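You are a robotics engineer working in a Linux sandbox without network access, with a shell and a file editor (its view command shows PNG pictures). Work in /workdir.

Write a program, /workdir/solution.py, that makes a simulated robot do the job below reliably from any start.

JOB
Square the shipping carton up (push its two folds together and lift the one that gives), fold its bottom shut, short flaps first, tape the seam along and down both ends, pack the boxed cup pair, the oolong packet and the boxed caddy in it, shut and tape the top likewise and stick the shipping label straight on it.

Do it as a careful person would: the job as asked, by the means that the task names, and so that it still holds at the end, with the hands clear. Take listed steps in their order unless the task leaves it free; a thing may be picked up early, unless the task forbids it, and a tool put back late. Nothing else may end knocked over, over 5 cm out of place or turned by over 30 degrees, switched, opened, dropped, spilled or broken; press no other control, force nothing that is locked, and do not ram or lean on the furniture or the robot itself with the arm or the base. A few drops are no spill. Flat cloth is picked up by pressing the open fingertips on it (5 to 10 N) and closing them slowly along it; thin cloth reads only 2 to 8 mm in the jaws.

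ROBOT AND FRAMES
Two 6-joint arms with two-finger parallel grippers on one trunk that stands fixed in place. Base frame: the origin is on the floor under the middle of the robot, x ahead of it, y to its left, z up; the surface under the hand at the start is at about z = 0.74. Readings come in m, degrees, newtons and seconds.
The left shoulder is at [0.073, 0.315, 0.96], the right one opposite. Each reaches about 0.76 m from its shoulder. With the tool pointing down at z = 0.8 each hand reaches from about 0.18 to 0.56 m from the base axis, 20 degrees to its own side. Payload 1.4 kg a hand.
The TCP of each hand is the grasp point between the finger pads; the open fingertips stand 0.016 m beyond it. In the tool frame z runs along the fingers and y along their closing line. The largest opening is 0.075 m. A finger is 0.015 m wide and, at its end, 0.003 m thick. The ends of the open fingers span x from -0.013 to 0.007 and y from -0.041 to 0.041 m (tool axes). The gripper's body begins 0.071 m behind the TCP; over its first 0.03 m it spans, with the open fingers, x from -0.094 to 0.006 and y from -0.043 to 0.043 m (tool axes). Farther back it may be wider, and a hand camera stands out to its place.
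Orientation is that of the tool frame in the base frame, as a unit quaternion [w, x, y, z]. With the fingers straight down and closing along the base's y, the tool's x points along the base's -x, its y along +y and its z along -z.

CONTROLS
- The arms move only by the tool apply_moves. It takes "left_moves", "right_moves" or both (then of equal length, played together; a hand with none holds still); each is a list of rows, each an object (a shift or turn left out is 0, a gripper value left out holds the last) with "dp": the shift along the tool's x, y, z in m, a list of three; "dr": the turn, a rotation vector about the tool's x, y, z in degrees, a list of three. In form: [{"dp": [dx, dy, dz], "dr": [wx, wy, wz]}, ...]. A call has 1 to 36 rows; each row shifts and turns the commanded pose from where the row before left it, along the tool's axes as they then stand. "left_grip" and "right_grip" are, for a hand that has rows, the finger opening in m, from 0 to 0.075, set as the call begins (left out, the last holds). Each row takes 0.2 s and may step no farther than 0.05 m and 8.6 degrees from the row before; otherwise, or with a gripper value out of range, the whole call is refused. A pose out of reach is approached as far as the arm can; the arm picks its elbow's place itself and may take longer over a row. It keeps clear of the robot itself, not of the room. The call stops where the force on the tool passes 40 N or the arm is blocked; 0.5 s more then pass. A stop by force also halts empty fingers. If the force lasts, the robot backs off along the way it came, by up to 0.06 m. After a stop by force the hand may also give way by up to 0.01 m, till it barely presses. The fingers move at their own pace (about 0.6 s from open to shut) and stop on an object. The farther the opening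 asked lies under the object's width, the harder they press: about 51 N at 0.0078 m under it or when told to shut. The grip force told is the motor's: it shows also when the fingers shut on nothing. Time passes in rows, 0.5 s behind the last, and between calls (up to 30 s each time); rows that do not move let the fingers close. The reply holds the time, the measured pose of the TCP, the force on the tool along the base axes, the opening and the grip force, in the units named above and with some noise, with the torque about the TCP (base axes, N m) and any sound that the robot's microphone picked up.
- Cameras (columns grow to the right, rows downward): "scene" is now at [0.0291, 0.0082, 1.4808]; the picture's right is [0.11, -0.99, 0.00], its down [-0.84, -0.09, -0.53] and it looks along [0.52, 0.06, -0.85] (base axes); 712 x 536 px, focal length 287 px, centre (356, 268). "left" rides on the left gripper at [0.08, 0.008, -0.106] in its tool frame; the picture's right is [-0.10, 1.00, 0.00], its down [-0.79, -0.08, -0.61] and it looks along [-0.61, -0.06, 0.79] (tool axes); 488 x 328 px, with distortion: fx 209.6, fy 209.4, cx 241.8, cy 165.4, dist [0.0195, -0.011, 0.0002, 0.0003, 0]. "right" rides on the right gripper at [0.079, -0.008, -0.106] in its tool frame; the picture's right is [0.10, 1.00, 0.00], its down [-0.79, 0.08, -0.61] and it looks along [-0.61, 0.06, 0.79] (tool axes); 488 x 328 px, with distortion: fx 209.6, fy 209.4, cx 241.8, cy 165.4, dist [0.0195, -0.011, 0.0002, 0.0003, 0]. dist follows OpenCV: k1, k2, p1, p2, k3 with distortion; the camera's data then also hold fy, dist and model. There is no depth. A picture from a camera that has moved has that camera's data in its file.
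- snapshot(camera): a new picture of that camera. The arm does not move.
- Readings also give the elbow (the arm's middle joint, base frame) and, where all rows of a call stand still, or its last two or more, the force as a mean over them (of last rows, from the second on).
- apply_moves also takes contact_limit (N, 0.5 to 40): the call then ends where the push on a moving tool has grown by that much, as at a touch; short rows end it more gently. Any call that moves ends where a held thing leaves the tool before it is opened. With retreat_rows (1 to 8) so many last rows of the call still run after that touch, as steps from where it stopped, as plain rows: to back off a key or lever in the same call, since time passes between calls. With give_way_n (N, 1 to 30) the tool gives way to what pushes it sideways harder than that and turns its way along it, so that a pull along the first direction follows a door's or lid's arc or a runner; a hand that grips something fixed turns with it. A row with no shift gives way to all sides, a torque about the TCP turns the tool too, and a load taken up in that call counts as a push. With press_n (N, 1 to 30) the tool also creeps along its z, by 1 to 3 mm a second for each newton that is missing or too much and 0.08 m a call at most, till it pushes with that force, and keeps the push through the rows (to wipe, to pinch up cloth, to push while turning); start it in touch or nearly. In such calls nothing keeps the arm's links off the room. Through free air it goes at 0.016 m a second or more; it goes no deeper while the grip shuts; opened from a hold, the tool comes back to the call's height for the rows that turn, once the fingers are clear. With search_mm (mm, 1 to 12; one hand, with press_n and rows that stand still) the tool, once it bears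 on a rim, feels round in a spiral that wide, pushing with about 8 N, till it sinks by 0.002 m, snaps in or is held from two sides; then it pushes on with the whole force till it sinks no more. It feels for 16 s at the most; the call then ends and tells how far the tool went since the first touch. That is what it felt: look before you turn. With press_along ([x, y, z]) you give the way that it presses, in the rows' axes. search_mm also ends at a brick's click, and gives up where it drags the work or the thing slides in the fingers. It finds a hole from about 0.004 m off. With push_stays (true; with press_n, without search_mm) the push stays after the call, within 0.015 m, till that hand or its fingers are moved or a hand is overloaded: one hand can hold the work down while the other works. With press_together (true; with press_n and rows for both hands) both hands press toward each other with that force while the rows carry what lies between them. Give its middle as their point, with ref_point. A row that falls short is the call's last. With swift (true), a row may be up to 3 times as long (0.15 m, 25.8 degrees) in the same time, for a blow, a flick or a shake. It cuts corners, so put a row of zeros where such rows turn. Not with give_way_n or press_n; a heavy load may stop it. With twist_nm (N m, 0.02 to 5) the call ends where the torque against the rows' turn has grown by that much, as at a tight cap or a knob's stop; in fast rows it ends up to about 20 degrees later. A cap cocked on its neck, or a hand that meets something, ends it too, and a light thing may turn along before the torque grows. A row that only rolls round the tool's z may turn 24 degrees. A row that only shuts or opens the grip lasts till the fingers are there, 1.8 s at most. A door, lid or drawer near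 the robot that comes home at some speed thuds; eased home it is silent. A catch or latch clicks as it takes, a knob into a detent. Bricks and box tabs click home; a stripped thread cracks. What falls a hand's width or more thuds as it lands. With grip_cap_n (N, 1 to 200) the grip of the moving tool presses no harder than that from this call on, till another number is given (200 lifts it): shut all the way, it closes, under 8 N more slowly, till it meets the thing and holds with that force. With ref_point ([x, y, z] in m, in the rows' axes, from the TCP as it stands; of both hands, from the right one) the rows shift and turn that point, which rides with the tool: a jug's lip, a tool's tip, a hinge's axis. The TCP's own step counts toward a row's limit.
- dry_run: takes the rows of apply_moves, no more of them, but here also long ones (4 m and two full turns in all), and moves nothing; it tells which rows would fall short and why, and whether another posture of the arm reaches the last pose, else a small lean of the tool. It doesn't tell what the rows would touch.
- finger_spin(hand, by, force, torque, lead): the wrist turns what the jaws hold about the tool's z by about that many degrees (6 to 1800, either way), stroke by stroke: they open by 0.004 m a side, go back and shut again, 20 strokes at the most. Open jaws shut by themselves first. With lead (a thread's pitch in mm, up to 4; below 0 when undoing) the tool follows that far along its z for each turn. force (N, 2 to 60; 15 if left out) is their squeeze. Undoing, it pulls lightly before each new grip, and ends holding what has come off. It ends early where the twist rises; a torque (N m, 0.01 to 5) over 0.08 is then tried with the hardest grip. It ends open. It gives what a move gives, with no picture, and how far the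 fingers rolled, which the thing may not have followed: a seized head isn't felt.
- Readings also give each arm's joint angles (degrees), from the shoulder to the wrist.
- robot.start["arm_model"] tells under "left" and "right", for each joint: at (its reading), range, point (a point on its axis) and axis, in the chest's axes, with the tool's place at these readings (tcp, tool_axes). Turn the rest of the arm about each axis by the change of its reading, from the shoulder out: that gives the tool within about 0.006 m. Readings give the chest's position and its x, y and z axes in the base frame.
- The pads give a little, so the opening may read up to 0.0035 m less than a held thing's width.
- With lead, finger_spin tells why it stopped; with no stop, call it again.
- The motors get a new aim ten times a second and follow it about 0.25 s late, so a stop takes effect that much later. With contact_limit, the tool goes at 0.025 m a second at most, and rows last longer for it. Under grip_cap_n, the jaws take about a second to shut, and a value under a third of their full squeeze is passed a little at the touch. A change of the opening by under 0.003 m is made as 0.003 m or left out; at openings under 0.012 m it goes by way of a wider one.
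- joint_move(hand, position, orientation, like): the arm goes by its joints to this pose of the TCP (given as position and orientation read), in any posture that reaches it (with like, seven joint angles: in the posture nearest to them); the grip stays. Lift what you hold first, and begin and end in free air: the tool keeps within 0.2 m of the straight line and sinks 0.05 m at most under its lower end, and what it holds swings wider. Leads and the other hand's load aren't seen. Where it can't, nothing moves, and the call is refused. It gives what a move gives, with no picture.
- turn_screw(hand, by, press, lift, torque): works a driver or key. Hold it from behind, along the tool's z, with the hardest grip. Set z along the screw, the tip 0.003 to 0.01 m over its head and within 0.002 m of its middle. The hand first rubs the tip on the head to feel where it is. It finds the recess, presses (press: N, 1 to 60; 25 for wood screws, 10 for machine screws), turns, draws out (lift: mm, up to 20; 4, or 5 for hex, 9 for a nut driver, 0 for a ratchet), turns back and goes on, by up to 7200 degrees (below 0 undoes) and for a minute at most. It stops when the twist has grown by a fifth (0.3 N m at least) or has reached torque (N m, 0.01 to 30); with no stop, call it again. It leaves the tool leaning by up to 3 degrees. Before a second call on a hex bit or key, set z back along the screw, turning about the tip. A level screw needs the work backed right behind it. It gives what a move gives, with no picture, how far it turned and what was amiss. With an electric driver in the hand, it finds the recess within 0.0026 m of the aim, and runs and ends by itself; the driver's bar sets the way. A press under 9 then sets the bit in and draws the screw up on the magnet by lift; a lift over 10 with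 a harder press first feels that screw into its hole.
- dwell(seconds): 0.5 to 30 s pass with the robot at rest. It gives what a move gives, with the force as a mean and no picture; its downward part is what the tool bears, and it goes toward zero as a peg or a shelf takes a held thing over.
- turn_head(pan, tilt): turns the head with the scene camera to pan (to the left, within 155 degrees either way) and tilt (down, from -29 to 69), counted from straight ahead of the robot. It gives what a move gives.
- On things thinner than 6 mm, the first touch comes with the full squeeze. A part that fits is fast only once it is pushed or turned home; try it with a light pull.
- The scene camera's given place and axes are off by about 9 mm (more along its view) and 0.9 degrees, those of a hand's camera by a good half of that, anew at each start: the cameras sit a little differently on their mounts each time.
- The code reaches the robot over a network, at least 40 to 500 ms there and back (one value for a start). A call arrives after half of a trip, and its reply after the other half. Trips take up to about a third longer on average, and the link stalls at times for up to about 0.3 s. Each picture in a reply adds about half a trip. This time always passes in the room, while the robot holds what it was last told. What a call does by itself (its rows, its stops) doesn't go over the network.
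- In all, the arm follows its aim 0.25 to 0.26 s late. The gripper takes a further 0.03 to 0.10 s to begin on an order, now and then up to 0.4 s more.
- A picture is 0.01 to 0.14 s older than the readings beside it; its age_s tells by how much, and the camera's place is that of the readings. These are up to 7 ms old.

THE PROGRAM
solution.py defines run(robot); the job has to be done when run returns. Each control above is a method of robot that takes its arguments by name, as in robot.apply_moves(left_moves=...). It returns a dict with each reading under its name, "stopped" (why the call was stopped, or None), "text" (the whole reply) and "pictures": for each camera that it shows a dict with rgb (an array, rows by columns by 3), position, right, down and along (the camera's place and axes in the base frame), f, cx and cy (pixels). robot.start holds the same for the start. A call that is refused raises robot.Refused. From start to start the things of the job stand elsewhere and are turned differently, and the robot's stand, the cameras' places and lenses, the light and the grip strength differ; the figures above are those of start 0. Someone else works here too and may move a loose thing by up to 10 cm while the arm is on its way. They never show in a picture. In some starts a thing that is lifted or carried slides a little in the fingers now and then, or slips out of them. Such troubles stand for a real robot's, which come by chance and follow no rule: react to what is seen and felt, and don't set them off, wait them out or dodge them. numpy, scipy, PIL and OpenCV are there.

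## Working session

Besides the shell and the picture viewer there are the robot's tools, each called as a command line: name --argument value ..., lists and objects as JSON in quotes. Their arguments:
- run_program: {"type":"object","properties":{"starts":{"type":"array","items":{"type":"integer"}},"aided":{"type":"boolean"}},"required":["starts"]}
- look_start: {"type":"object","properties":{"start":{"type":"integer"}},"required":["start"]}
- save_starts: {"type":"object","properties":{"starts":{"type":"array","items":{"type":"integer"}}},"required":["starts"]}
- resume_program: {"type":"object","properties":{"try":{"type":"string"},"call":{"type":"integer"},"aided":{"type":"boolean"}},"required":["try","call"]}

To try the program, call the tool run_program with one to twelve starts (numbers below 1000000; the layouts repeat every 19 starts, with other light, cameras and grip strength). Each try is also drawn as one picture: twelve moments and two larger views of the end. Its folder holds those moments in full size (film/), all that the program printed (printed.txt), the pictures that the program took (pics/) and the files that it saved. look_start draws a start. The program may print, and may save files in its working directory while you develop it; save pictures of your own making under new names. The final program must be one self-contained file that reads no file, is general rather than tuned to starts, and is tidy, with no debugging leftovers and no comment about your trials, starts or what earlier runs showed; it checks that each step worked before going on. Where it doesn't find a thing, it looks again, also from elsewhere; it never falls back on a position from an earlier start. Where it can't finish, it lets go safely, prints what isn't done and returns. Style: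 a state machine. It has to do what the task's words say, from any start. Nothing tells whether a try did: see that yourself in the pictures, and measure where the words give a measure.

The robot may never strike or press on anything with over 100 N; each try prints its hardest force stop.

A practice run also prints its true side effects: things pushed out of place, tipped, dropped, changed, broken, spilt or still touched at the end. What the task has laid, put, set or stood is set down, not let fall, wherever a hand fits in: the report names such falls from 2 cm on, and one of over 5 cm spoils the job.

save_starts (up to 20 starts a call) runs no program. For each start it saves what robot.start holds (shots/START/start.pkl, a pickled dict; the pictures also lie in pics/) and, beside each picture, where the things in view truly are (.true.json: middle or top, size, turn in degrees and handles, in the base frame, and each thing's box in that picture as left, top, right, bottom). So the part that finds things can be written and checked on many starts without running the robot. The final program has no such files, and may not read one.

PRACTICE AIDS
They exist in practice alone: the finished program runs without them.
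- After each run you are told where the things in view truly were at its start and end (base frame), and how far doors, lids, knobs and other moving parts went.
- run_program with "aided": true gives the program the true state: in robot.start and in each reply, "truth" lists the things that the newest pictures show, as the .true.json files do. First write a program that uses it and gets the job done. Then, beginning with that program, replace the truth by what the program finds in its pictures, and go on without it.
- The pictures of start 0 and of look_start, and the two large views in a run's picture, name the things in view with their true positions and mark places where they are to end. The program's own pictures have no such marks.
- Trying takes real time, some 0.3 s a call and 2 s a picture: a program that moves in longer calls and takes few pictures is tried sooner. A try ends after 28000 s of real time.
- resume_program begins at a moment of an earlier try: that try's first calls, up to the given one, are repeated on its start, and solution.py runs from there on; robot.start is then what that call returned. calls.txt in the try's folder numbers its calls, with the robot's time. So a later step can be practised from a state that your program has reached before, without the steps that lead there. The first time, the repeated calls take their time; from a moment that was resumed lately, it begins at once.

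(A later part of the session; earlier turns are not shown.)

```bash
cd /workdir && cat src/p6_poses.py src/p7_plan.py
```

```text
# ---------------------------------------------------------------- hand poses for the work
# Most are given in the carton's deck frame: y along the seam to the left, x away from the robot, z up,
# with the origin in the middle at the height of the upper short flaps' hinges.

HINGE = Carton.WALL - Carton.BOARD             # from the carton's middle to those hinges
END = Carton.U + Carton.BOARD                  # from its middle to the outside of an end wall
LID = .0053                                    # from those hinges to the top of the shut carton
# the height of the carton's middle after 0 to 3 quarter turns: lying, bottom up, lying, upright
MIDDLE = TABLE + vec(.0735, .12, .0735, .0505)


def mirrored(x, y, z):
    """A vector for the left hand, and its mirror image for the right."""
    return {h: vec(x, SIDE[h] * y, z) for h in HANDS}


def pressing(arm, F, lift=0.):
    """Fingertips on the flat carton, whose middle is at F."""
    place = F[0] + F[1] @ (-.02, .11 * arm.side, .004 + lift)
    way = heading(place - arm.base[0])
    return arm.nearest(lambda turn, tilt: tips(place, pointing(way + turn, 8 + tilt)), (6, 3))


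def clamping(arm, F, out=0., lift=0., splay=22):
    """Fingertips against an end wall from above, to slide the standing carton."""
    s = arm.side
    tilt = np.interp(-s * heading(F[1][:, 0]), (-60, 0, 60), (0, 20, 38))
    return arm.nearest(lambda i, j: on(F, tips((0, s * (END + .001 + out), lift - .025),
                                               Ry(-tilt - i) @ Rx(-s * (splay + j)) @ DOWN)), (3, 1))


SPLAY, SPIN = 60, (-60, 44)                    # fingers 60 degrees from upright spin this far for a quarter turn


def spinning(hand, F, spin, out=0., lift=0.):
    """Fingertips against an end wall at F; the carton rolls with them as the hands spin."""
    s = SIDE[hand]
    return on(F, tips((0, s * (END + out), lift), Ry(-20) @ Rx(-s * SPLAY) @ DOWN @ Rz(-s * spin)))


def stop_pose(wall, lift=0., out=0.):
    """The left fingertips on the table at the left fold; wall is the frame of the long wall that lies on the table."""
    return on(wall, tips((0, Carton.U + .002 + out, .0022 + lift), Rx(-48) @ DOWN))


def at_fold(wall, angle, radius, point, lift=0.):
    """A point of the right hand at the fold that rises; far from the robot, the hand also leans forward."""
    lean = 22 * ramp(wall[0][0], .36, .46) * ramp(angle, 45, 120)
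    tilt = np.interp(angle, (25, 70, 108, 130), (54, 42, 42, 30 + 8 * ramp(wall[0][1], .08, .13)))
    return on(wall, tips((0, -Carton.U - radius * cos(angle), Carton.BOARD + radius * sin(angle) + lift),
                         Ry(-lean) @ Rx(tilt) @ DOWN, point))


def nudging(wall, angle, out=0., lift=0.):
    """The upper edge of the shut fingertips at that fold."""
    return at_fold(wall, angle, 2 * Carton.V + out, TIP + (0, .003, 0), lift)


def fork(wall, angle, back=0.):
    """The fold between the open fingers."""
    return at_fold(wall, angle, 2 * Carton.V + .004, vec(-.003, 0, np.interp(angle, (90, 118), (.004, .008)) + back))


def end_on(hand, roll, dip, forward):
    """The tool pointing in along the seam, its camera below and rolled toward the robot."""
    s = SIDE[hand]
    z = Rz(s * forward) @ Rx(s * dip) @ (0, -s, 0)
    camera = -vec(sin(roll), 0, cos(roll))
    x = unit(camera - z * (camera @ z))
    return np.column_stack([x, np.cross(z, x), z])


def blade(hand, x, y, z, roll=15, width=0., back=.04):
    """The straight edge of the lower finger, some way back from its tip, on a short flap."""
    R = end_on(hand, roll, 20, 5)
    return tips((x, SIDE[hand] * y, z), R, vec(.006, -np.sign(R[2, 1]) * (width / 2 + .003 + .2 * back), .016 - back))


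def on_flap(side, bend, y, radius, off):
    """A point just outside the far (1) or near (-1) long flap."""
    return side * (.072 - radius * sin(bend) + off * cos(bend)), y, .004 + radius * cos(bend) + off * sin(bend) / 2


def near_flap(hand, bend):
    """The fingertips on the near long flap, close to the other hand, round which the carton would turn."""
    s = SIDE[hand]
    return tips(on_flap(-1, bend, -s * .045, .056, .004), Ry(-35) @ Rx(-s * 25) @ DOWN)


def far_flap(hand, bend, y=.06):
    return tips(on_flap(1, bend, SIDE[hand] * y, .06, np.interp(bend, (0, 50), (.014, .006))), end_on(hand, 40, 25, 10),
                vec(.004, 0, .016))


def spreading(arm, F, bend, lift=0.):
    """The fingertips inside a long flap: the left ones inside the far flap, the right ones inside the near one."""
    s = arm.side
    return arm.nearest(lambda i, j: on(F, tips(on_flap(s, bend, 0, .055 + lift, -.016 if s > 0 else -.009),
                                               Ry(-15 - 15 * s - i) @ Rx(-s * (45 + j)) @ DOWN)), (2, 2))


# The gun is held from the far side for taping; the wrist reaches that grip only if the gun lies turned to the right.
TAPING_GRIP = vec(-.197, .033, -.006), Ry(-10) @ Rz(180) @ DOWN
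UPRIGHT = vec([0, 0, -1], [0, -1, 0], [-1, 0, 0])


def roller(y, z, lean=0):
    """The gun's pose with its roller in the plane of the seam, and its handle leaning to the left."""
    return vec(0, y, z), Rx(-lean) @ UPRIGHT


def bridging(z):
    """The open left fingers across the seam."""
    return tips((0, .055, z), pointing(-90, 38))


def holding_down(z):
    """The left fingertips on the far flap, beside the gun's way."""
    return tips((.054, 0, z), pointing(-143, 55))


def from_above(good, turn, tilt, aside=0., rise=.002):
    """A grip on a good, in its frame; it may be set aside toward the camera."""
    return vec(-aside * cos(turn), -aside * sin(turn), good.half[2] + rise), pointing(turn, tilt)


def on_top(good, R, lift=0.):
    """The shut fingertips on the middle of a good."""
    return tips(good.pose[0] + (0, 0, good.half[2] + lift), R)


def pinching(azimuth, pitch):
    """Fingers that close up and down, with the camera on their left."""
    return Rz(azimuth) @ Ry(pitch) @ vec([0, 0, 1], [1, 0, 0], [0, 1, 0])


LABEL_X = -.036
HANGING = inverse(tips((-.038, 0, 0), pinching(0, -10)))      # the pinched label in the tool's frame


def laying(angle, y=0., z=0.):
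    """The right hand with the label, whose free end rests on the carton."""
    return tips((LABEL_X, .05 - .087 * cos(angle) + y, LID + .002 + .087 * sin(angle) + z), pinching(90, 28))


def rubbing(y, z):
    return tips((LABEL_X, y, LID + z), pointing(-90, 25))


# For each good: its place along the seam and above the carton's floor; the hand's azimuth, tilt and shift along it.
PACKING = {'boxed cup pair': (.04, 0, -90, -10, .017), 'oolong packet': (.04, .038, -90, -10, 0),
           'boxed caddy': (-.063, 0, 90, -12, 0)}

# ---------------------------------------------------------------- planning
# A plan is judged by its needs.  Each is a dict of poses by hand that the arms must take at once, a thing that their
# links must then keep clear of, an array of balls that must be free, a number, or further needs with a room of their
# own.  Its ease is 0 if it only just works and 1 if it has good margins.

EASIEST = 1.3
SITES = [(x, y) for x in np.arange(.3, .56, .015) for y in np.arange(-.2, .19, .015)]


def carton_pose(site, turns):
    return on(raised(site, MIDDLE[turns]), (np.zeros(3), Ry(90 * turns - 90)))


def packing_grips(good):
    """The grips that leave room for the hand inside the carton."""
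    return [from_above(good, turn, *PACKING[good.name][3:], .005) for turn in good.grip_turns]


def plain_grips(thing, awkward=True):
    """Grips by which a thing can be moved over the table, each with a cost.  Awkward ones are askew or off its middle."""
    if thing.name == 'tape gun':
        roll, finger = Room(thing.at(BASE).boxes()[:3]), FINGER + (0, .025, 0, 0)
        grips = [(.004 * abs(tilt - 15) + 2 * abs(along + .22) + 25 * rise, (vec(along, .033, rise - .006), pointing(0, tilt)))
                 for tilt in range(-10, 36, 5) for along in (-.24, -.228, -.21) for rise in (0, .005)]
        return [(cost, grip) for cost, grip in grips if roll.gap(placed(grip, finger)) > 0]
    return [(.004 * abs(tilt) + .025 * abs(skew) + .6 * abs(aside), from_above(thing, turn + skew, tilt, aside * thing.half[0]))
            for tilt in range(-18, 55, 9) for turn in thing.grip_turns for skew in (0, -12, 12)[:1 + 2 * awkward]
            for aside in (0, -.45, .45)[:1 + 2 * awkward]]


class Planner:
    """Chooses places and poses that the arms reach well and without touching anything."""

    def __init__(self, eyes, bench):
        self.arms, self.eyes, self.bench = eyes.arms, eyes, bench
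        self.movable = set(GOODS)              # the goods that a plan may count on moving aside

    def work_room(self, *without):
        return self.bench.room('carton', *self.movable, *without)

    def moment(self, poses, room, width, work):
        """The ease of poses that the arms take at once, and the balls that cover the arms then."""
        ease, groups = 9, []
        for h, pose in poses.items():
            q, margin = self.arms[h].ik(pose)
            if margin < 0:
                return margin / 6, []
            groups.append(np.vstack(self.arms[h].ball_groups(q, width)))
            ease = min(ease, margin / 6, room.gap(groups[-1]) / .02, BODY.gap(groups[-1][5:]) / .012)
            if work:
                ease = min(ease, work.gap(groups[-1][:11]) / .01)
        if len(groups) == 2:
            ease = min(ease, ball_gap(groups[0][:11], groups[1]) / .015, ball_gap(groups[0], groups[1][:11]) / .015)
        return ease, groups

    def judge(self, needs, room, width=.03, floor=-9):
        """The ease of a plan (or of as much of it as shows it to be below floor), and the space that it takes."""
        least, space, work = EASIEST, [], None
        for need in needs:
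            if isinstance(need, Thing):
                work = Room(need.boxes())
                continue
            if isinstance(need, dict):
                (ease, balls), work = self.moment(need, room, width, work), None
            elif isinstance(need, np.ndarray):
                ease, balls = min(room.gap(need), BODY.gap(need)) / .015, [need]
                ease -= ease < 0
            elif isinstance(need, tuple):
                ease, *balls = self.judge(*need, width, floor)
            else:
                ease, balls = need, []
            least, space = min(least, ease, .7 + .3 * ease), space + balls
            if least <= floor:
                break
        return least, np.vstack(space or [np.zeros((0, 4))])

    def choose(self, options, needs, room, width=.03, penalty=None):
        """The best of the options (cost, choice), and its ease."""
        best = -9, None, -9
        for cost, choice in sorted(options, key=lambda option: option[0]):
            if EASIEST - cost <= best[0]:
                break
            floor = best[0] + cost
            ease, space = self.judge(needs(choice), room, width, floor)
            if ease > floor and (worth := ease - cost - (penalty(space) if penalty else 0)) > best[0]:
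                best = worth, choice, ease
        return best[1:]

    def footing(self, points):
        """How safely points lie over the table."""
        return self.bench.inside[cells(points)].min() / .02

    def in_the_way(self, space):
        """The goods on the table that lie in some space."""
        return [name for name in GOODS if name in self.movable and self.bench.things[name]
                and Room(self.bench.things[name].boxes()).gap(space) < .02]

    def site(self, needs, here, yaws, room=None):
        """The best place for the carton: near where it is, with a heading early in yaws, and with few goods to move."""
        options = [(.1 + .03 * k + .7 * math.hypot(x - here[0][0], y - here[0][1]), frame(x, y, yaw))
                   for k, yaw in enumerate(yaws) for x, y in SITES]
        return self.choose(options, needs, room or self.work_room(), penalty=lambda space: .1 * len(self.in_the_way(space)))

    def grip(self, hand, name, grips, *places, room=None):
        """The best of some grips (cost, grip) on a thing where it lies and at further places."""
        pose = self.bench.things[name].pose

        def needs(grip):
            yield from ({hand: raised(on(F, grip), lift)} for F in (pose, *places) for lift in (0, .06))
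            for turn in (-4, 4) * (name in GOODS):
                yield .2 + self.arms[hand].ik(raised(on(on(pose, frame(0, 0, turn)), grip), .06))[1] / 8

        return self.choose(grips, needs, room or self.bench.room(name), .075 if name in GOODS else .05)

    def plain_grip(self, hand, name, *places):
        """A grip by which a thing can be moved, and its ease; if need be, one for which the carton has to make way."""
        grips = plain_grips(self.bench.things[name])
        grip, ease = self.grip(hand, name, grips, *places)
        return (grip, ease) if ease > .2 else self.grip(hand, name, grips, *places, room=self.bench.room(name, 'carton'))

    def packing_grip(self, name, room=None):
        return self.grip('left', name, [(0, grip) for grip in packing_grips(self.bench.things[name])], room=room)

    def inner_grip(self, name, contents):
        """A grip on a good that lies in the carton beside other contents, and its ease."""
        good = self.bench.things[name]
        grips = [(.002 * abs(tilt) + .008 * abs(skew) + 4 * abs(aside), from_above(good, turn + skew, tilt, aside, .005))
                 for turn in good.grip_turns for skew in range(-16, 17, 8) for tilt in range(-25, 16, 5)
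                 for aside in vec(-.4, 0, .4) * good.half[:2].max()]
        return self.grip('left', name, grips, room=self.bench.room(name) + [b for other in contents for b in other.boxes()])

    def parking(self, good, grip, keep_free):
        """A place to which a grip can bring a good, if possible one from which it can be packed."""
        room, dots, packing = self.bench.room(good.name), good.dots(), packing_grips(good)

        def needs(F):
            body = placed(F, dots)
            yield self.footing(body) - .3
            yield body + (0, 0, 0, .004)
            yield from ({'left': raised(on(F, grip), lift)} for lift in (0, .06))
            yield Room(good.at(F).boxes()).gap(keep_free) / .03
            yield max(.6, *(self.judge([{'left': raised(on(F, g), lift)} for lift in (0, .06)], room, .075)[0] for g in packing))

        options = [(.6 * math.hypot(x - .33, y - .55), frame(x, y, yaw, TABLE + good.half[2])) for x in np.arange(.24, .6, .02)
                   for y in np.arange(.04, .6, .02) for yaw in range(0, 360, 30)]
        place, ease = self.choose(options, needs, room, .075)
        if ease < 0:
            raise Cramped(f'there is no room to set the {good.name} down')
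        return place

    def dragging(self, name, keep_free):
        """The hand's direction and the shift by which a good can be drawn to where it is easy to grip, or None for the shift."""
        good, room = self.bench.things[name], self.bench.room(name)
        dots, grips, best = good.dots(), plain_grips(good, False), (.1, None, None)
        start = min(room.gap(placed(good.pose, dots)), BODY.gap(placed(good.pose, dots)))

        def touching(R, pose):
            return [{'left': on_top(good.at(pose), R, lift)} for lift in (0, .03)]

        def needs(shift):
            F = shifted(good.pose, shift)
            yield self.footing(placed(F, dots))
            for between in blend(good.pose, F, 4):
                yield (room.gap(placed(between, dots)) - min(start - .008, .004)) / .015
            yield from touching(R, F)
            yield self.choose(grips, lambda grip: [{'left': raised(on(F, grip), lift)} for lift in (0, .06)], room, .075)[1]
            yield max(.7, Room(good.at(F).boxes()).gap(keep_free) / .03)

        shifts = [(3 * math.hypot(x, y), vec(x, y, 0)) for x in np.arange(-.14, .13, .02) for y in np.arange(-.12, .13, .02)
                  if math.hypot(x, y) > .025]
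        for azimuths in ((-20, 0, 20, 40), (-100, -80, -60, -40), (60, 80, 100)):
            R, ease = self.choose([(.004 * tilt, pointing(azimuth, tilt)) for azimuth in azimuths for tilt in range(0, 51, 10)],
                                  lambda R: touching(R, good.pose), room, 0)
            if ease > best[0]:
                shift, further = self.choose(shifts, needs, room, 0)
                best = max(best, (min(ease, further), R, shift), key=lambda option: option[0])
            if best[0] > .6:
                break
        return best[1:]

    def gun_rests(self):
        """Places out of the carton's way where the gun can be taken by the taping grip, best first, each with its ease."""
        gun = self.bench.things['tape gun']
        (grip, _), dots = self.plain_grip('right', 'tape gun'), gun.dots()

        def needs(F):
            yield self.footing(on(F, frame(-.115, .045, 0))[0][None]) - (.5 if F is gun.pose else 1)
            for g in (TAPING_GRIP,) if F is gun.pose else (TAPING_GRIP, grip):
                yield from ({'right': raised(on(F, g), lift)} for lift in (0, .07))
            if F is not gun.pose:
                yield placed(F, dots)
                yield (self.bench.clutter_distance(placed(F, dots)).min() - .015) / .015

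        def cost(F):
            return 5 * (placed(F, dots)[:, :2] @ (.6, 1)).max() + .25 * (F is not gun.pose)

        groups = [[on(frame(x, y, yaw, gun.pose[0][2]), frame(*-TAPING_GRIP[0][:2], 0)) for x in np.arange(.26, .5, .015)
                   for y in np.arange(-.42, -.15, .01)] for yaw in range(-85, -35, 7)]
        room = self.bench.room('tape gun')
        rests = [self.choose([(cost(F), F) for F in group], needs, room, .05) for group in groups + [[gun.pose]]]
        rests += [self.choose([(.1 * cost(F), F) for F in group], lambda F: itertools.chain([.2], needs(F)), room, .05)
                  for group in groups]
        return sorted([(F, ease) for F, ease in rests if ease > -.1], key=lambda rest: cost(rest[0]) - rest[1])

    def viewpoint(self, hand, target, azimuth, elevation=30, distance=.28, **beside):
        """A pose from which a hand's camera sees a target from about the given direction, beside the other hand."""
        options = [(.012 * abs(turn) + .015 * abs(rise) + 2 * abs(further) + .002 * abs(roll),
                    (Rz(azimuth + turn) @ Ry(-elevation - rise) @ (distance + further, 0, 0), roll))
                   for turn in range(-60, 61, 15) for rise in range(-10, 41, 10) for further in (-.04, 0, .05)
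                   for roll in (-60, -30, 0, 30, 60)]

        def pose_of(choice):
            return on(looking(target + choice[0], target, choice[1], 12), inverse(self.eyes.mount[hand]))

        def needs(choice):
            yield {hand: pose_of(choice)}
            for h, pose in beside.items():
                yield ball_gap(*[self.arms[k].balls(self.arms[k].ik(p)[0]) for k, p in ((h, pose), (hand, pose_of(choice)))]) / .03

        return pose_of(self.choose(options, needs, self.bench.room() + [TABLE_TOP], .08)[0])
```

```bash
cd /workdir && cat src/p1* src/p2*
```

```text
"""Set up, pack, tape and label a shipping carton with two arms.

The program first calibrates arms and cameras against each other and maps the table.  A state
machine (class Job) then works through the steps; each state looks, acts, checks its result and
names the next state.  Lengths are in m, angles in degrees, forces in N.  A pose is a pair
(position, rotation matrix) in the base frame.
"""
import collections
import contextlib
import copy
import itertools
import math
import re

import cv2
import numpy as np
from scipy import ndimage
from scipy.linalg import block_diag
from scipy.sparse.csgraph import connected_components
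from scipy.spatial.transform import Rotation

# ---------------------------------------------------------------- geometry

HANDS = ('left', 'right')
SIDE = {'left': 1, 'right': -1}
OTHER = {'left': 'right', 'right': 'left'}
TABLE = .74
EYE = np.eye(3)


class Setback(Exception):
    """A step did not work; the state machine looks again and decides how to go on."""
    weight = 1


class Mishap(Setback):
    """A thing was moved or has slipped, which says little about the step."""
    weight = .3


class Cramped(Mishap):
    """There is no room to move a good."""


def vec(*x):
    return np.array(x, float)


def unit(v):
    return np.asarray(v, float) / np.linalg.norm(v)


def sin(a):
    return math.sin(math.radians(a))


def cos(a):
    return math.cos(math.radians(a))


def acos(x):
    return math.degrees(math.acos(min(1, max(-1, x))))


def wrap(a, period=360):
    return (a + period / 2) % period - period / 2


def Rx(a):
    return vec([1, 0, 0], [0, cos(a), -sin(a)], [0, sin(a), cos(a)])


def Ry(a):
    return vec([cos(a), 0, sin(a)], [0, 1, 0], [-sin(a), 0, cos(a)])


def Rz(a):
    return vec([cos(a), -sin(a), 0], [sin(a), cos(a), 0], [0, 0, 1])


def rotvec(R):
    return Rotation.from_matrix(R).as_rotvec(degrees=True)


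def rotmat(v):
    return cv2.Rodrigues(np.radians(v))[0]


def heading(v):
    return math.degrees(math.atan2(v[1], v[0]))


def frame(x, y, yaw, z=0.):
    return vec(x, y, z), Rz(yaw)


def on(F, pose):
    """A pose given in the frame F, in the base frame."""
    return F[0] + F[1] @ pose[0], F[1] @ pose[1]


def inverse(F):
    return -F[1].T @ F[0], F[1].T


def shifted(pose, d):
    return pose[0] + d, pose[1]


def raised(pose, dz):
    return shifted(pose, vec(0, 0, dz))


def blend(a, b, n):
    """n even steps from pose a to pose b."""
    turn = rotvec(a[1].T @ b[1])
    return [(a[0] + (b[0] - a[0]) * k / n, a[1] @ rotmat(turn * k / n)) for k in range(1, n + 1)]


def apart(a, b, step, turn):
    """How far two poses lie apart, in units of a step or a turn."""
    return max(np.linalg.norm(b[0] - a[0]) / step, acos((np.trace(a[1].T @ b[1]) - 1) / 2) / turn)


def steps(a, b, step, turn):
    return max(1, math.ceil(apart(a, b, step, turn)))


# ---------------------------------------------------------------- arm model

DOWN = np.diag([-1., 1, -1])
TIP = vec(-.003, 0, .016)
WRIST_TO_TCP = vec(.044, 0, .1663)
UPPER_ARM, FOREARM, WRIST_LINK = .264, vec(-.06, 0, .245), .074
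LIMITS = vec([-148, 173], [-88, 118], [2, 175], [-88, 88], [2, 178], [-118, 118])
STIFFNESS = vec(80, 80, 80, 10, 10, 10)        # N m per radian


def pointing(azimuth, tilt):
    """Fingers tilted from straight down toward an azimuth, with the camera on the lower side."""
    return Rz(azimuth) @ Ry(-tilt) @ DOWN


def tips(p, R, point=TIP):
    """The TCP's pose that puts a point of the tool (the fingertips) at p."""
    return np.asarray(p, float) - R @ point, R


# Balls (x, y, z, radius) that cover the links.
FINGER = vec(*[(x, y, z, r) for xs, y, z, r in (((.002, -.008), .001, .012, .004),
                                                ((0, -.016, -.032), .004, -.008, .006),
                                                ((-.002, -.027, -.052), .008, -.032, .01),
                                                ((-.004, -.04, -.075), .014, -.058, .014)) for x in xs])
PALM = vec(*[(x, y, -.082, .019) for x in (-.074, -.04, -.006) for y in (-.028, .028)], (-.044, 0, -.118, .034))
CAMERA_POST = vec((.02, .01, -.118, .012), (.05, .011, -.117, .011), (.088, .012, -.118, .02))
UPPER = vec(*[(0, 0, z, r) for z, r in ((.09, .046), (.15, .048), (.21, .066), (.264, .064))])
FORE = vec(*[(-.06, 0, z, r) for z, r in ((.03, .042), (.1, .034), (.17, .032), (.245, .04))])
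WRIST = vec((0, 0, .03, .034), (0, 0, .074, .036), (-.056, 0, .07, .034))


class Chain:
    """The links and joints of one arm."""

    def __init__(self, hand):
        self.side, self.base, self.limits = SIDE[hand], frame(.06, .3 * SIDE[hand], 0, .96), LIMITS

    def links(self, q):
        """Frames of the upper arm, forearm, wrist link and tool."""
        s = self.side
        R1 = self.base[1] @ Rz(-s * q[0])
        p1, R2 = self.base[0] + .02 * R1[:, 0], R1 @ Ry(q[1])
        p2, R3 = p1 + UPPER_ARM * R2[:, 2], R2 @ Ry(q[2])
        p3, R4 = p2 + R3 @ FOREARM, R3 @ Ry(q[3])
        R = R4 @ Rx(-s * q[4]) @ Ry(q[5]) @ Rx(90 * s)
        return (p1, R2), (p2, R3), (p3, R4), (p3 + WRIST_LINK * R4[:, 2] + R @ WRIST_TO_TCP, R)

    def fk(self, q):
        return self.links(q)[3]

    def ik(self, pose):
        """Joint angles for a pose, and the margin to the nearest limit (degrees, or mm of reach)."""
        s, (p, R) = self.side, on(inverse(self.base), pose)
        w = p - R @ WRIST_TO_TCP
        azimuth = heading(w)
        M = Rz(-azimuth) @ R @ Rx(-90 * s)
        pitch = (heading((-s * M[2, 1], -s * M[0, 1])) + 60) % 360 - 60
        r, z = math.hypot(w[0], w[1]) - .02 - WRIST_LINK * sin(pitch), w[2] - WRIST_LINK * cos(pitch)
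        a, b, d = UPPER_ARM, math.hypot(*FOREARM), math.hypot(r, z)
        bend = acos((d * d - a * a - b * b) / (2 * a * b))
        q2 = heading((z, r)) - heading((a + b * cos(bend), b * sin(bend)))
        q3 = bend + heading((FOREARM[2], -FOREARM[0]))
        q = vec(-s * azimuth, q2, q3, pitch - q2 - q3, acos(M[1, 1]), heading((s * M[1, 2], -s * M[1, 0])))
        return q, min((q - self.limits[:, 0]).min(), (self.limits[:, 1] - q).min(), (a + b - d) * 1000)

    def torques(self, q, force, point):
        """Joint torques of a force at a point of the tool."""
        upper, fore, wrist, tool = self.links(q)
        s, centre = self.side, wrist[0] + WRIST_LINK * wrist[1][:, 2]
        axes = vec(-s * self.base[1][:, 2], upper[1][:, 1], fore[1][:, 1], wrist[1][:, 1], -s * wrist[1][:, 0],
                   -s * tool[1][:, 2])
        places = vec(self.base[0], upper[0], fore[0], wrist[0], centre, centre)
        return (np.cross(tool[0] + tool[1] @ point - places, force) * axes).sum(1)

    def ball_groups(self, q, width):
        """Balls that cover the arm and its hand, in convex groups."""
        upper, fore, wrist, tool = self.links(q)
        finger = FINGER + (0, width / 2, 0, 0)
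        return [placed(F, b) for F, b in ((upper, UPPER), (fore, FORE), (wrist, WRIST), (tool, PALM), (tool, finger),
                                          (tool, finger * (1, -1, 1, 1)), (tool, CAMERA_POST * (1, self.side, 1, 1)))]


def placed(F, spheres):
    out = spheres.copy()
    out[:, :3] = F[0] + spheres[:, :3] @ F[1].T
    return out


def box(F, low, high):
    """An obstacle: the box between two corners given in the frame F."""
    low, high = vec(*low), vec(*high)
    return F[0] + F[1] @ (low + high) / 2, F[1], (high - low) / 2


def corners(obstacle):
    centre, axes, half = obstacle
    return centre + vec(*itertools.product((-1, 1), repeat=3)) * half @ axes.T


class Room:
    """Obstacles: boxes, and perhaps a function that gives the distance of points from further ones."""

    def __init__(self, boxes, field=None):
        self.boxes, self.field = boxes, field
        self.centres, self.axes, self.halves = (np.array(x) for x in zip(*boxes))

    def __add__(self, boxes):
        return Room(self.boxes + boxes, self.field)

    def gap(self, spheres):
        """The least distance of balls from the obstacles."""
        d = np.abs((spheres[None, :, :3] - self.centres[:, None]) @ self.axes) - self.halves[:, None]
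        d = (np.sqrt((np.maximum(d, 0) ** 2).sum(2)) + np.minimum(d.max(2), 0)).min(0)
        return ((np.minimum(d, self.field(spheres[:, :3])) if self.field else d) - spheres[:, 3]).min()


def ball_gap(a, b):
    return (np.linalg.norm(a[:, None, :3] - b[None, :, :3], axis=2) - a[:, None, 3] - b[None, :, 3]).min()

# ---------------------------------------------------------------- arm control

BASE = frame(0, 0, 0)
PLATE = box(BASE, (-.2, -.56, .8), (.178, .56, .862))
BODY = Room([PLATE, box(BASE, (-.06, -.028, .8), (.002, .028, 1.6))])
SAG = vec(0, 1.3, .2, 3, 7, 0)                 # degrees that a link droops for each metre of lever
TABLE_TOP = box(BASE, (-1, -1, 0), (1, 1, TABLE))
REST = vec(-35, -20, 120, 70, 90, 0)
BLOCKED = 'the arm was blocked'


class Arm(Chain):
    """What is known about one arm: where it is meant to be, and how it errs."""

    def __init__(self, name):
        super().__init__(name)
        self.name, self.nominal = name, Chain(name)
        self.offset = np.zeros(6)              # true minus read joint angles
        self.backlash = vec(.18, .03, .03, .02, .07, .03)
        self.friction = vec(.35, 1.3, .95, .9, .85, .85)   # degrees that a joint trails its command
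        self.lead = np.zeros(6)                # the way that each joint last turned, -1 to 1
        self.trim = np.zeros(6)
        self.push = np.zeros(3)
        self.point = TIP                       # where on the tool the push acts
        self.load = None                       # balls that cover what the hand holds
        self.weight = 0.                       # the part of its weight that the arm bears
        self.adrift = False                    # whether a stop has left the command known only roughly
        self.read = self.width = self.opening = self.aim = self.command = None

    def error(self, q):
        return self.offset - self.backlash * self.lead + SAG * self.torques(q, (0, 0, -1), (-.04, 0, -.13))

    @property
    def q(self):
        return self.read + self.error(self.read)

    @property
    def pose(self):
        return self.fk(self.q)

    def balls(self, q=None):
        q = self.q if q is None else q
        held = [] if self.load is None else [placed(self.fk(q), self.load)]
        return np.vstack(self.ball_groups(q, max(self.width, self.opening)) + held)

    def strained(self, q, push):
        """The joint angles that are commanded for a push."""
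        return q + np.degrees(self.torques(q, push, self.point) / STIFFNESS)

    def leeway(self, q):
        """How far the arm is from the robot's body."""
        return BODY.gap(np.vstack(self.ball_groups(q, 0)[1:]))

    def allows(self, q, push):
        """Whether the robot takes the command for a push: it must be clear of the body, and not too far from the tool."""
        command = self.strained(q, push)
        return (np.linalg.norm(self.fk(command)[0] - self.fk(q)[0]) < .046 + .004 * np.linalg.norm(push)
                and self.leeway(command) > -.007)

    def nearest(self, pose_of, units, need=6, span=8):
        """The pose nearest to pose_of(0, 0) that the arm reaches well, clear of the robot's body."""
        best = None
        for i, j in sorted(itertools.product(range(-span, span + 1), repeat=2), key=lambda k: math.hypot(*k)):
            pose = pose_of(i * units[0], j * units[1])
            q, margin = self.ik(pose)
            if margin > 0 and pose[0][0] < .35:
                margin = min(margin, 600 * self.leeway(q))
            if margin >= need:
                return pose
            if best is None or margin > best[0]:
                best = margin, pose
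        return best[1]

    def rebase(self):
        """Go on from where the arm has come to rest."""
        self.aim, self.command, self.push, self.trim = self.pose, self.nominal.fk(self.read), np.zeros(3), np.zeros(6)

    def command_for(self, q, before, push):
        """The pose to command so that the arm truly stands at q and pushes as asked."""
        self.lead += (np.sign(q - before) - self.lead) * np.minimum(1, abs(q - before) / .12)
        while np.linalg.norm(push) > 4 and not self.allows(q, push):
            push = .92 * push
        bearing = 0 if self.load is None else self.torques(q, (0, 0, self.weight), self.load[:, :3].mean(0))
        q = self.strained(q, push) - self.error(q) + self.lead * self.friction + self.trim + np.degrees(bearing / STIFFNESS)
        return self.nominal.fk(np.clip(q, LIMITS[:, 0] + .5, LIMITS[:, 1] - .5))


class Arms:
    """Moves both arms to true poses, with feed-forward for friction, backlash and pushes."""

    def __init__(self, robot):
        self.robot = robot
        self.arm = {h: Arm(h) for h in HANDS}
        self.heard, self.stopped = [], None
        self.note(robot.start)
        for arm in self.arm.values():
            arm.opening = arm.width
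            arm.rebase()

    def __getitem__(self, hand):
        return self.arm[hand]

    def note(self, reply):
        for h, arm in self.arm.items():
            arm.read, arm.width = np.delete(reply[h + '_joint angles'], 2), reply[h + '_width']
        for sounds in re.findall(r'heard: (.*)', reply['text']):
            self.heard += re.findall(r'\w+', sounds)
        return reply

    def wait(self, seconds):
        self.note(self.robot.dwell(seconds=seconds))

    def play(self, paths, grip=None, push=None, hold=1, again=True, **options):
        """Run equally long lists of poses; pushes are ramped over them.  False if cut short."""
        count, push = len(next(iter(paths.values()))), push or {}
        rows = {h: [self[h].command] for h in paths}
        before = {h: self[h].ik(self[h].aim)[0] for h in paths}
        for k in [*range(count)] + [count - 1] * hold:
            goal = {}
            for h, path in paths.items():
                arm, (q, margin) = self[h], self[h].ik(path[k])
                if margin < -4:
                    raise Setback(f'a pose is out of the {h} arm\'s reach')
                force = arm.push + (push.get(h, arm.push) - arm.push) * (k + 1) / count
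                goal[h], before[h] = arm.command_for(q, before[h], force), q
            n = max(steps(rows[h][-1], goal[h], .049, 8.5) for h in paths)
            for h in paths:
                rows[h] += blend(rows[h][-1], goal[h], n)
        for h, path in paths.items():
            self[h].aim, self[h].push = path[-1], vec(*push.get(h, self[h].push))
            self[h].opening = (grip or {}).get(h, self[h].opening)
        if not options:
            rows = {h: rows.get(h, [self[h].command] * max(map(len, rows.values()))) for h in HANDS}
        for h, width in (grip or {}).items():
            options[h + '_grip'] = float(width)
        aims, eased = {h: self[h].aim for h in HANDS}, {h: .85 * self[h].push for h in HANDS}
        if self.send({h: r[1:] for h, r in rows.items()}, options):
            return True
        pushing = any(force.any() for force in eased.values())
        return again and pushing and BLOCKED in self.stopped and self.go(aims, rows=3, push=eased, again=False)

    def send(self, rows, options):
        self.stopped = None
        while left := len(next(iter(rows.values()))):
            size, call = math.ceil(left / math.ceil(left / 36)), dict(options)
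            for h, path in rows.items():
                call[h + '_moves'] = [{'dp': (a[1].T @ (b[0] - a[0])).tolist(), 'dr': rotvec(a[1].T @ b[1]).tolist()}
                                      for a, b in zip([self[h].command] + path, path[:size])]
                self[h].command = path[size - 1]
            reply = self.note(self.robot.apply_moves(**call))
            short = re.findall(r'(\w+) hand out of reach', reply['text'])
            self.stopped = reply['stopped'] or ('out of reach' if short else None)
            if self.stopped:
                halted = rows if reply['stopped'] else short
                for h in halted:
                    self[h].adrift = True
                emptied = re.search(r'in row (\d+) \((\w+) hand\): the held thing', reply['text'])
                if emptied and self[emptied[2]].load is None:
                    rows = self.rest_of(rows, min(size, int(emptied[1])) - 1)
                    continue
                for h in halted:
                    if reply['stopped'] or not self[h].push.any():
                        self[h].rebase()
                if emptied:
                    self[emptied[2]].load = None
                    raise Mishap(f'what the {emptied[2]} hand held has slipped out')
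                return False
            rows = {h: path[size:] for h, path in rows.items()}
        return True

    def rest_of(self, rows, k):
        """The rows from the kth on, begun from where the arms have stopped."""
        for h in rows:
            self[h].command = self[h].nominal.fk(self[h].read)
        n = max(steps(self[h].command, path[k], .02, 5) for h, path in rows.items())
        return {h: blend(self[h].command, path[k], n) + path[k + 1:] for h, path in rows.items()}

    def anchor(self, hand):
        """Make the command known again, by a move by joints to where the arm stands."""
        arm = self[hand]
        place, R = arm.nominal.fk(arm.read)
        with contextlib.suppress(self.robot.Refused):
            reply = self.note(self.robot.joint_move(hand=hand, position=place.tolist(), like=np.insert(arm.read, 2, 0).tolist(),
                                                    orientation=np.roll(Rotation.from_matrix(R).as_quat(), 1).tolist()))
            arm.rebase()
            arm.command, arm.adrift = (place, R), bool(reply['stopped'])

    def go(self, *waypoints, step=.012, turn=6, rows=1, **how):
        """Straight moves through waypoints, each a dict of poses by hand."""
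        paths = {h: [self[h].aim] for h in waypoints[0]}
        for way in waypoints:
            n = max(rows, *(steps(paths[h][-1], way[h], step, turn) for h in paths))
            for h, path in paths.items():
                path += blend(path[-1], way[h], n)
        return self.play({h: path[1:] for h, path in paths.items()}, **how)

    def move(self, hand, *poses, grip=None, push=None, **how):
        """The same for one hand; without poses it stays where it is."""
        return self.go(*[{hand: pose} for pose in poses or [self[hand].aim]], grip=None if grip is None else {hand: grip},
                       push=None if push is None else {hand: push}, **how)

    def stay(self, rows=3, grip=None, push=None, **how):
        """Change the grip or the push on the spot."""
        return self.go({h: self[h].aim for h in {**(grip or {}), **(push or {})}}, rows=rows, grip=grip, push=push, **how)

    def settle(self, *hands):
        """Take out what the joints still lack of their aim."""
        for h in hands:
            arm = self[h]
            error = arm.ik(arm.aim)[0] - arm.q
            error *= abs(error) > (.15, .35, .2, .3, .3, .3)
            arm.trim = np.clip(arm.trim + np.where(error * arm.lead > 0, 1, .5) * error, -1.5, 1.5)
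            arm.lead = np.where(error != 0, np.sign(error), arm.lead)
        self.go({h: self[h].aim for h in hands})

    def route(self, hand, goal, room, other, clearance):
        """Joint angles along a free way to the goal (two trees grown toward each other), or None."""
        arm, rng, room = self[hand], np.random.default_rng(0), room + [TABLE_TOP]

        def space(spheres):
            own = 1 if arm.load is None else ball_gap(spheres[-len(arm.load):], spheres[:8])
            return min(room.gap(spheres), BODY.gap(spheres[5:]), ball_gap(spheres, other) - .01, own)

        start = arm.ik(arm.aim)[0]
        ends = [(arm.balls(q), space(arm.balls(q))) for q in (start, goal)]
        if ends[1][1] < -.02:
            return None

        def free(q):
            spheres = arm.balls(q)
            return space(spheres) >= min(clearance, *(g - .003 + .15 * abs(spheres - s).max() for s, g in ends))

        def line(a, b):
            return np.linspace(a, b, 2 + int(abs((b - a) * (2, 2, 1.5, 1, 1, .7)).max() / 3))[1:]

        def grow(tree, target):
            way = min(tree, key=lambda w: np.linalg.norm(w[-1] - target))
            points = line(way[-1], target)
            reached = list(itertools.takewhile(free, points))
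            if reached:
                tree.append(way + [reached[-1]])
            return len(reached) == len(points)

        trees, low = [[[start]], [[goal]]], np.maximum(arm.limits[:, 0] + 1, (-45, -45, 0, -90, 0, -180))
        targets = [goal] + [arm.ik(shifted(arm.fk(q), d))[0] for d in vec((0, 0, .04), (0, 0, .09), (0, 0, .16), (0, .06 * SIDE[hand], .05))
                            for q in (goal, start)]
        for k in range(500):
            target = targets[k] if k < len(targets) else rng.normal((start + goal + REST) / 3, (25, 20, 20, 35, 30, 40))
            grow(trees[k % 2], np.clip(target, low, arm.limits[:, 1] - 1))
            if grow(trees[1 - k % 2], trees[k % 2][-1][-1]):
                stops = trees[0][-1] + trees[1][-1][-2::-1]
                way = [start] + [q for a, b in zip(stops, stops[1:]) for q in line(a, b)]
                for _ in range(40 * (k > 0)):
                    i, j = sorted(rng.integers(len(way), size=2))
                    short = list(line(way[i], way[j]))
                    if len(short) < j - i - 1 and all(map(free, short[::-3] + short)):
                        way[i + 1:j + 1] = short
                return way
        return None

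    def travel(self, goals, room, grip=None, again=True):
        """Bring hands to poses through free air, together where that is safe."""
        for h in goals:
            self[h].opening = (grip or {}).get(h, self[h].opening)
            if self[h].adrift:
                self.anchor(h)
        q = {h: self[h].ik(pose)[0] for h, pose in goals.items()}
        for clearance, order in itertools.product((.018, .011, .005), itertools.permutations(goals)):
            ways, at = {}, {h: self[h].q for h in HANDS}
            for h in order:
                ways[h] = self.route(h, q[h], room, self[OTHER[h]].balls(at[OTHER[h]]), clearance)
                at[h] = q[h]
            if None not in ways.values():
                break
        else:
            raise Setback('there is no free way for the arm')
        legs = [{h: way} for h, way in ways.items()]
        if len(legs) == 2:
            n = max(map(len, ways.values()))
            both = {h: way + way[-1:] * (n - len(way)) for h, way in ways.items()}
            gaps = [ball_gap(self['left'].balls(a), self['right'].balls(b)) for a, b in zip(both['left'], both['right'])]
            if min(gaps) >= min(.03, gaps[0], gaps[-1]):
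                legs = [both]
        for leg in legs:
            for h in leg:
                self[h].trim = np.zeros(6)
            pace = 1 if any(self[h].weight > 2 for h in leg) else 2
            paths = {h: [self[h].fk(x) for x in way[pace:-1:pace] + way[-1:]] for h, way in leg.items()}
            if not self.play(paths, {h: w for h, w in (grip or {}).items() if h in leg}, {h: np.zeros(3) for h in leg}):
                if again and BLOCKED + ';' in self.stopped:
                    return self.travel(goals, room, grip, False)
                raise Setback('the arm was stopped on its way: ' + self.stopped)

    def park(self, room, hands=HANDS):
        self.travel({h: self[h].fk(REST) for h in hands}, room)
```

```bash
cd /workdir && cat src/x_dev.py; sleep 420; cat tmp/mockall.txt | cut -c1-400
```

```text
# ======== development harness
import pickle, io, base64, zlib, traceback, sys, os, time as _time
np.set_printoptions(precision=3, suppress=True, linewidth=200)
G_ = globals()
class Pk(pickle.Pickler):
    def persistent_id(s, o):
        if isinstance(o, type) and G_.get(o.__name__) is o and o.__module__ == Job.__module__: return o.__name__
        if isinstance(o, Spy): return 'SPY'
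class Up(pickle.Unpickler):
    def persistent_load(s, n): return G_.get(n)
def dumps(o): f = io.BytesIO(); Pk(f, 4).dump(o); return zlib.compress(f.getvalue())
def loads(b): return Up(io.BytesIO(zlib.decompress(b))).load()
def log(*a): print('%d t%.0f' % (SPY.n, SPY.time), *a, file=LOG, flush=True)
def mm(v): return '[' + ' '.join('%.0f' % (x * 1000) for x in v) + ']'
def ii(v): return '[' + ' '.join('%.0f' % x for x in v) + ']'
def where():
    return '/'.join('%s:%d' % (f.name, f.lineno) if k == 0 else f.name for k, f in enumerate([f for f in traceback.extract_stack()[::-1] if f.lineno < DEV_LINE and f.filename == where.__code__.co_filename and f.name not in
        ('go', 'move', 'play', 'stay', 'send', 'run', 'travel', 'park', 'settle', '<module>')][:2]))
DEV_LINE = Pk.persistent_id.__code__.co_firstlineno - 8
class Spy:
    def __init__(s, robot, n):
        s.r, s.n, s.time, s.truth, s.start, s.Refused, s.gauge, s.last = robot, n, robot.start['time'], {}, robot.start, robot.Refused, BASE, robot.start
    def __getattr__(s, name):
        def call(**k):
            s.n += 1; r = getattr(s.r, name)(**k); s.time = r.get('time', s.time)
            if name != 'snapshot': s.last = r
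            for t in r.get('truth') or []: s.truth[t['name']] = t
            for l in r['text'].split('\n'):
                if l.strip() and not l.startswith(('time', 'left_', 'right_', 'chest', 'head pan', 'left joints allow', 'right joints allow', 'pictures', 'taken', 'stops so')): log('  >>', where(), l)
            return r
        return call
def true_point(p): return SPY.gauge[0] + SPY.gauge[1] @ vec(*p)
CN = ['shipping carton' + n for n in (' left wall', ' right wall', ' back wall', '')] + ['shipping carton %s %s flap' % (a, b) for b in ('bottom', 'top') for a in ('left', 'right', 'back', 'front')]
def pairs(t, T):
    """my points and the true ones"""
    if t.name == 'carton': return [(on(t.pose, F)[0], T[n]['centre']) for (F, _), n in zip(t.panels()[:4], CN) if n in T]
    if t.name == 'tape gun':
        g = T.get('red tape gun')
        return [(on(t.pose, (vec(-.1415, .0505, 0), EYE))[0], g['centre']), (on(t.pose, (vec(-.235, .0335, 0), EYE))[0], g['handles'][0])] if g else []
    return [(t.pose[0], T[t.name]['centre'])] if t.name in T else []
def compare(t):
    T = SPY.truth; P = pairs(t, T); o = '%s at %s %.0f' % (t.name, mm(t.pose[0]), t.yaw); g = heading(SPY.gauge[1][:, 0])
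    if t.name == 'carton': o += ' ' + ii(t.shape)
    if not P: return o
    o += ' | err ' + (' '.join(mm(a - true_point(b)) for a, b in P) if t.name == 'tape gun' else mm(np.mean([a - true_point(b) for a, b in P], 0)))
    if t.name == 'carton':
        ax = [T[n]['axis'] for n in CN[6:8] + CN[10:] if n in T]
        if ax: o += ' yaw %.1f' % wrap(t.yaw + 90 - heading(ax[0]) - g, 180)
        th = [T[n]['now'] if k < 2 else 180 - T[n]['now'] for k, n in enumerate(CN[:3]) if n in T]
        o += ' true [%s %s]' % ('%.0f' % th[0] if th else '?', ' '.join('%.0f' % T[n]['now'] if n in T else '?' for n in CN[4:]))
        if CN[3] in T: o += ' tilt %s' % T[CN[3]]['tilt']
    else:
        x = T['red tape gun' if t.name == 'tape gun' else t.name]; o += ' yaw %.0f tilt %s' % (wrap(t.yaw - x['yaw'] - g, 90), x['tilt'])
    return o
_look, _fit, _send = Eyes.look, fit, Arms.send
def look_(s, name='scene'):
    v = _look(s, name); v.call = SPY.n; return v
Eyes.look = look_
def light(v):
    w = copy.copy(v); w.rgb = None; w.tints = {}; w.hidden = np.packbits(v.hidden); return w
def keep(tag, *o):
    open('fit_%04d_%s.z' % (SPY.n, tag), 'wb').write(dumps((o, dict(SPY.truth), SPY.gauge)))
def fit(thing, views, spread, others=(), reach=.02):
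    out = _fit(thing, views, spread, others, reach)
    if sys._getframe(1).f_locals.get('self') is JOB or sys._getframe(1).f_code.co_name == 'fit_held':
        keep(thing.name.split()[-1], thing, [light(v) for v in views], spread, others, reach); SPY.fit = 'm%.2f n%d' % (out.match, out.seen)
        if thing.name == 'label': log('label', SPY.fit, mm(on(inverse(JOB.deck()), out.pose)[0]), '%.1f' % wrap(out.yaw - JOB.carton.yaw, 90), SPY.truth.get('shipping label'))
    return out
def send_(s, rows, options):
    was = {h: s[h].pose[0] for h in rows}; ok = _send(s, rows, options)
    if VERBOSE:
        log('    ', where(), ' '.join('%s%s e%s %s F%s w%.0f' % (h[0], mm(s[h].pose[0]), mm(s[h].pose[0] - s[h].aim[0]), ii(rotvec(s[h].pose[1] @ s[h].aim[1].T)), ii(SPY.last[h + '_ft_force']), s[h].width * 1000)
            for h in rows if np.abs(was[h] - s[h].pose[0]).max() > 1e-3 or s[h].push.any()))
    w = where()
    if any(x in w for x in PEEK):
        SPY.truth.clear(); SPY.snapshot(camera='scene'); log('      peek', w, compare(JOB.carton), *[compare(JOB.in_hand(h)) for h in JOB.held])
    return ok
Arms.send = send_
_share, _overlap = tape_marks, overlap
def tape_marks(views, F, rows):
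    r = _share(views, F, rows); log('tape', ''.join('.#'[int(x)] for x in r)); open('fit_%04d_tape.z' % SPY.n, 'wb').write(dumps(((JOB.carton, [light(v) for v in views], JOB.deck(), 0, 0), dict(SPY.truth), SPY.gauge))); return r
def overlap(thing, view, others=()):
    r = _overlap(thing, view, others)
    if sys._getframe(1).f_locals.get('self') is JOB: log('overlap', thing.name, '%.2f %.2f' % r)
    return r
class Stop(Exception): pass
class Dev(Job):
    def views(s, *h): SPY.truth.clear(); return super().views(*h)
    def see(s, name, views, *a, **k):
        before = s.bench.things[name].pose[0]; ok = super().see(name, views, *a, **k); t = s.bench.things[name]
        if name == 'carton' or len(views) > 1 or not ok or np.linalg.norm(t.pose[0] - before) > .004: log('see' if ok else 'MISS', where(), SPY.fit, 'moved', mm(t.pose[0] - before), compare(t))
        return ok
    def find(s, name): super().find(name); log('found', compare(s.bench.things[name]))
    def check_hold(s, hand, *c):
        g = s.held[hand][1]; super().check_hold(hand, *c); d = on(inverse(g), s.held[hand][1]); log('hold', where(), SPY.fit, 'w%.0f' % (s.arms[hand].width * 1000), mm(d[0]), ii(rotvec(d[1])), compare(s.in_hand(hand)))
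    def survey(s):
        t0 = _time.time(); n = super().survey(); P = [p for t in s.bench.things.values() if t.name != 'label feeder' for p in pairs(t, SPY.truth)]
        if P:
            a, b = (np.array(x) for x in zip(*P)); u, v = a - a.mean(0), b - b.mean(0); R = Rz(math.degrees(math.atan2((v[:, 0] * u[:, 1] - v[:, 1] * u[:, 0]).sum(), (u[:, :2] * v[:, :2]).sum())))
            SPY.gauge = (a.mean(0) - R @ b.mean(0)) * (1, 1, 0), R
        log('gauge', mm(true_point((.4, 0, 0)) - (.4, 0, 0)), '%.1f' % heading(SPY.gauge[1][:, 0]), 'offsets', *[np.round(s.arms[h].offset, 1) for h in HANDS])
        for t in s.bench.things.values(): log('  ', compare(t), 'm%.2f' % t.match)
        return n
    def look_round(s):
        if not s.held:
            s.park(); open('ck_%04d.z' % SPY.n, 'wb').write(dumps((s.__dict__, SPY.gauge))); log('CHECK', s.state, s.turns, where())
            if STOP and eval(STOP, G_, {'s': s}): raise Stop
        super().look_round()
    def prepare(s, needs, yaws, **k):
        super().prepare(needs, yaws, **k); log('READY', needs.__name__.strip('<>'), mm(s.site[0]), round(s.carton.yaw), 'ease %.1f' % s.plan.judge(needs(s.site), s.bench.room('carton', *GOODS))[0])
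    def slide(s, site): log('slide to', mm(site[0]), round(heading(site[1][:, 0]))); super().slide(site)
    def carry(s, hand, name, grip, place, *a): log('carry', name, 'to', mm(place[0]), round(heading(place[1][:, 0]))); super().carry(hand, name, grip, place, *a)
    def back_off(s, trouble):
        if isinstance(trouble, Stop): raise trouble
        log('SETBACK', s.state, trouble if isinstance(trouble, Setback) else traceback.format_exc())
        if sum(s.setbacks.values()) > MAX_SETBACKS: raise Stop
        super().back_off(trouble)
def upgrade(J):
    J.__dict__.pop('turns', 0)
    for k, v in dict(missed=np.zeros(3), jammed=False, taken={}, lost=set(), gun_rest=J.bench.things['tape gun'].pose).items(): J.__dict__.setdefault(k, v)
    for h in HANDS: J.arms[h].__dict__.setdefault('adrift', True)
    J.plan.movable = set(GOODS)
    for D in (J.bench.things, J.packed):
        for n, t in D.items():
            if n in GOODS and t and not isinstance(t, Good):
                D[n] = Good(n, np.zeros(3), 0).at(t.pose if D is not J.packed else on(inverse(J.site), t.pose)); D[n].match = 1
VERBOSE, PEEK, STOP, MAX_SETBACKS, SAVED, FIRST = 1, (), None, 99, None, 0
def run(robot):
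    global SPY, LOG, JOB
    SPY, LOG = Spy(robot, FIRST), open('log.txt', 'w')
    if SAVED:
        JOB = Dev.__new__(Dev); JOB.__dict__, SPY.gauge = loads(base64.b64decode(SAVED)); JOB.setbacks.clear(); upgrade(JOB); G_.get('after_load', lambda s: 0)(JOB)
    else: JOB = Dev(SPY)
    try: JOB.run()
    except Stop: pass
    except Exception: log(traceback.format_exc()); print(traceback.format_exc()[-300:])
    log('END')
```

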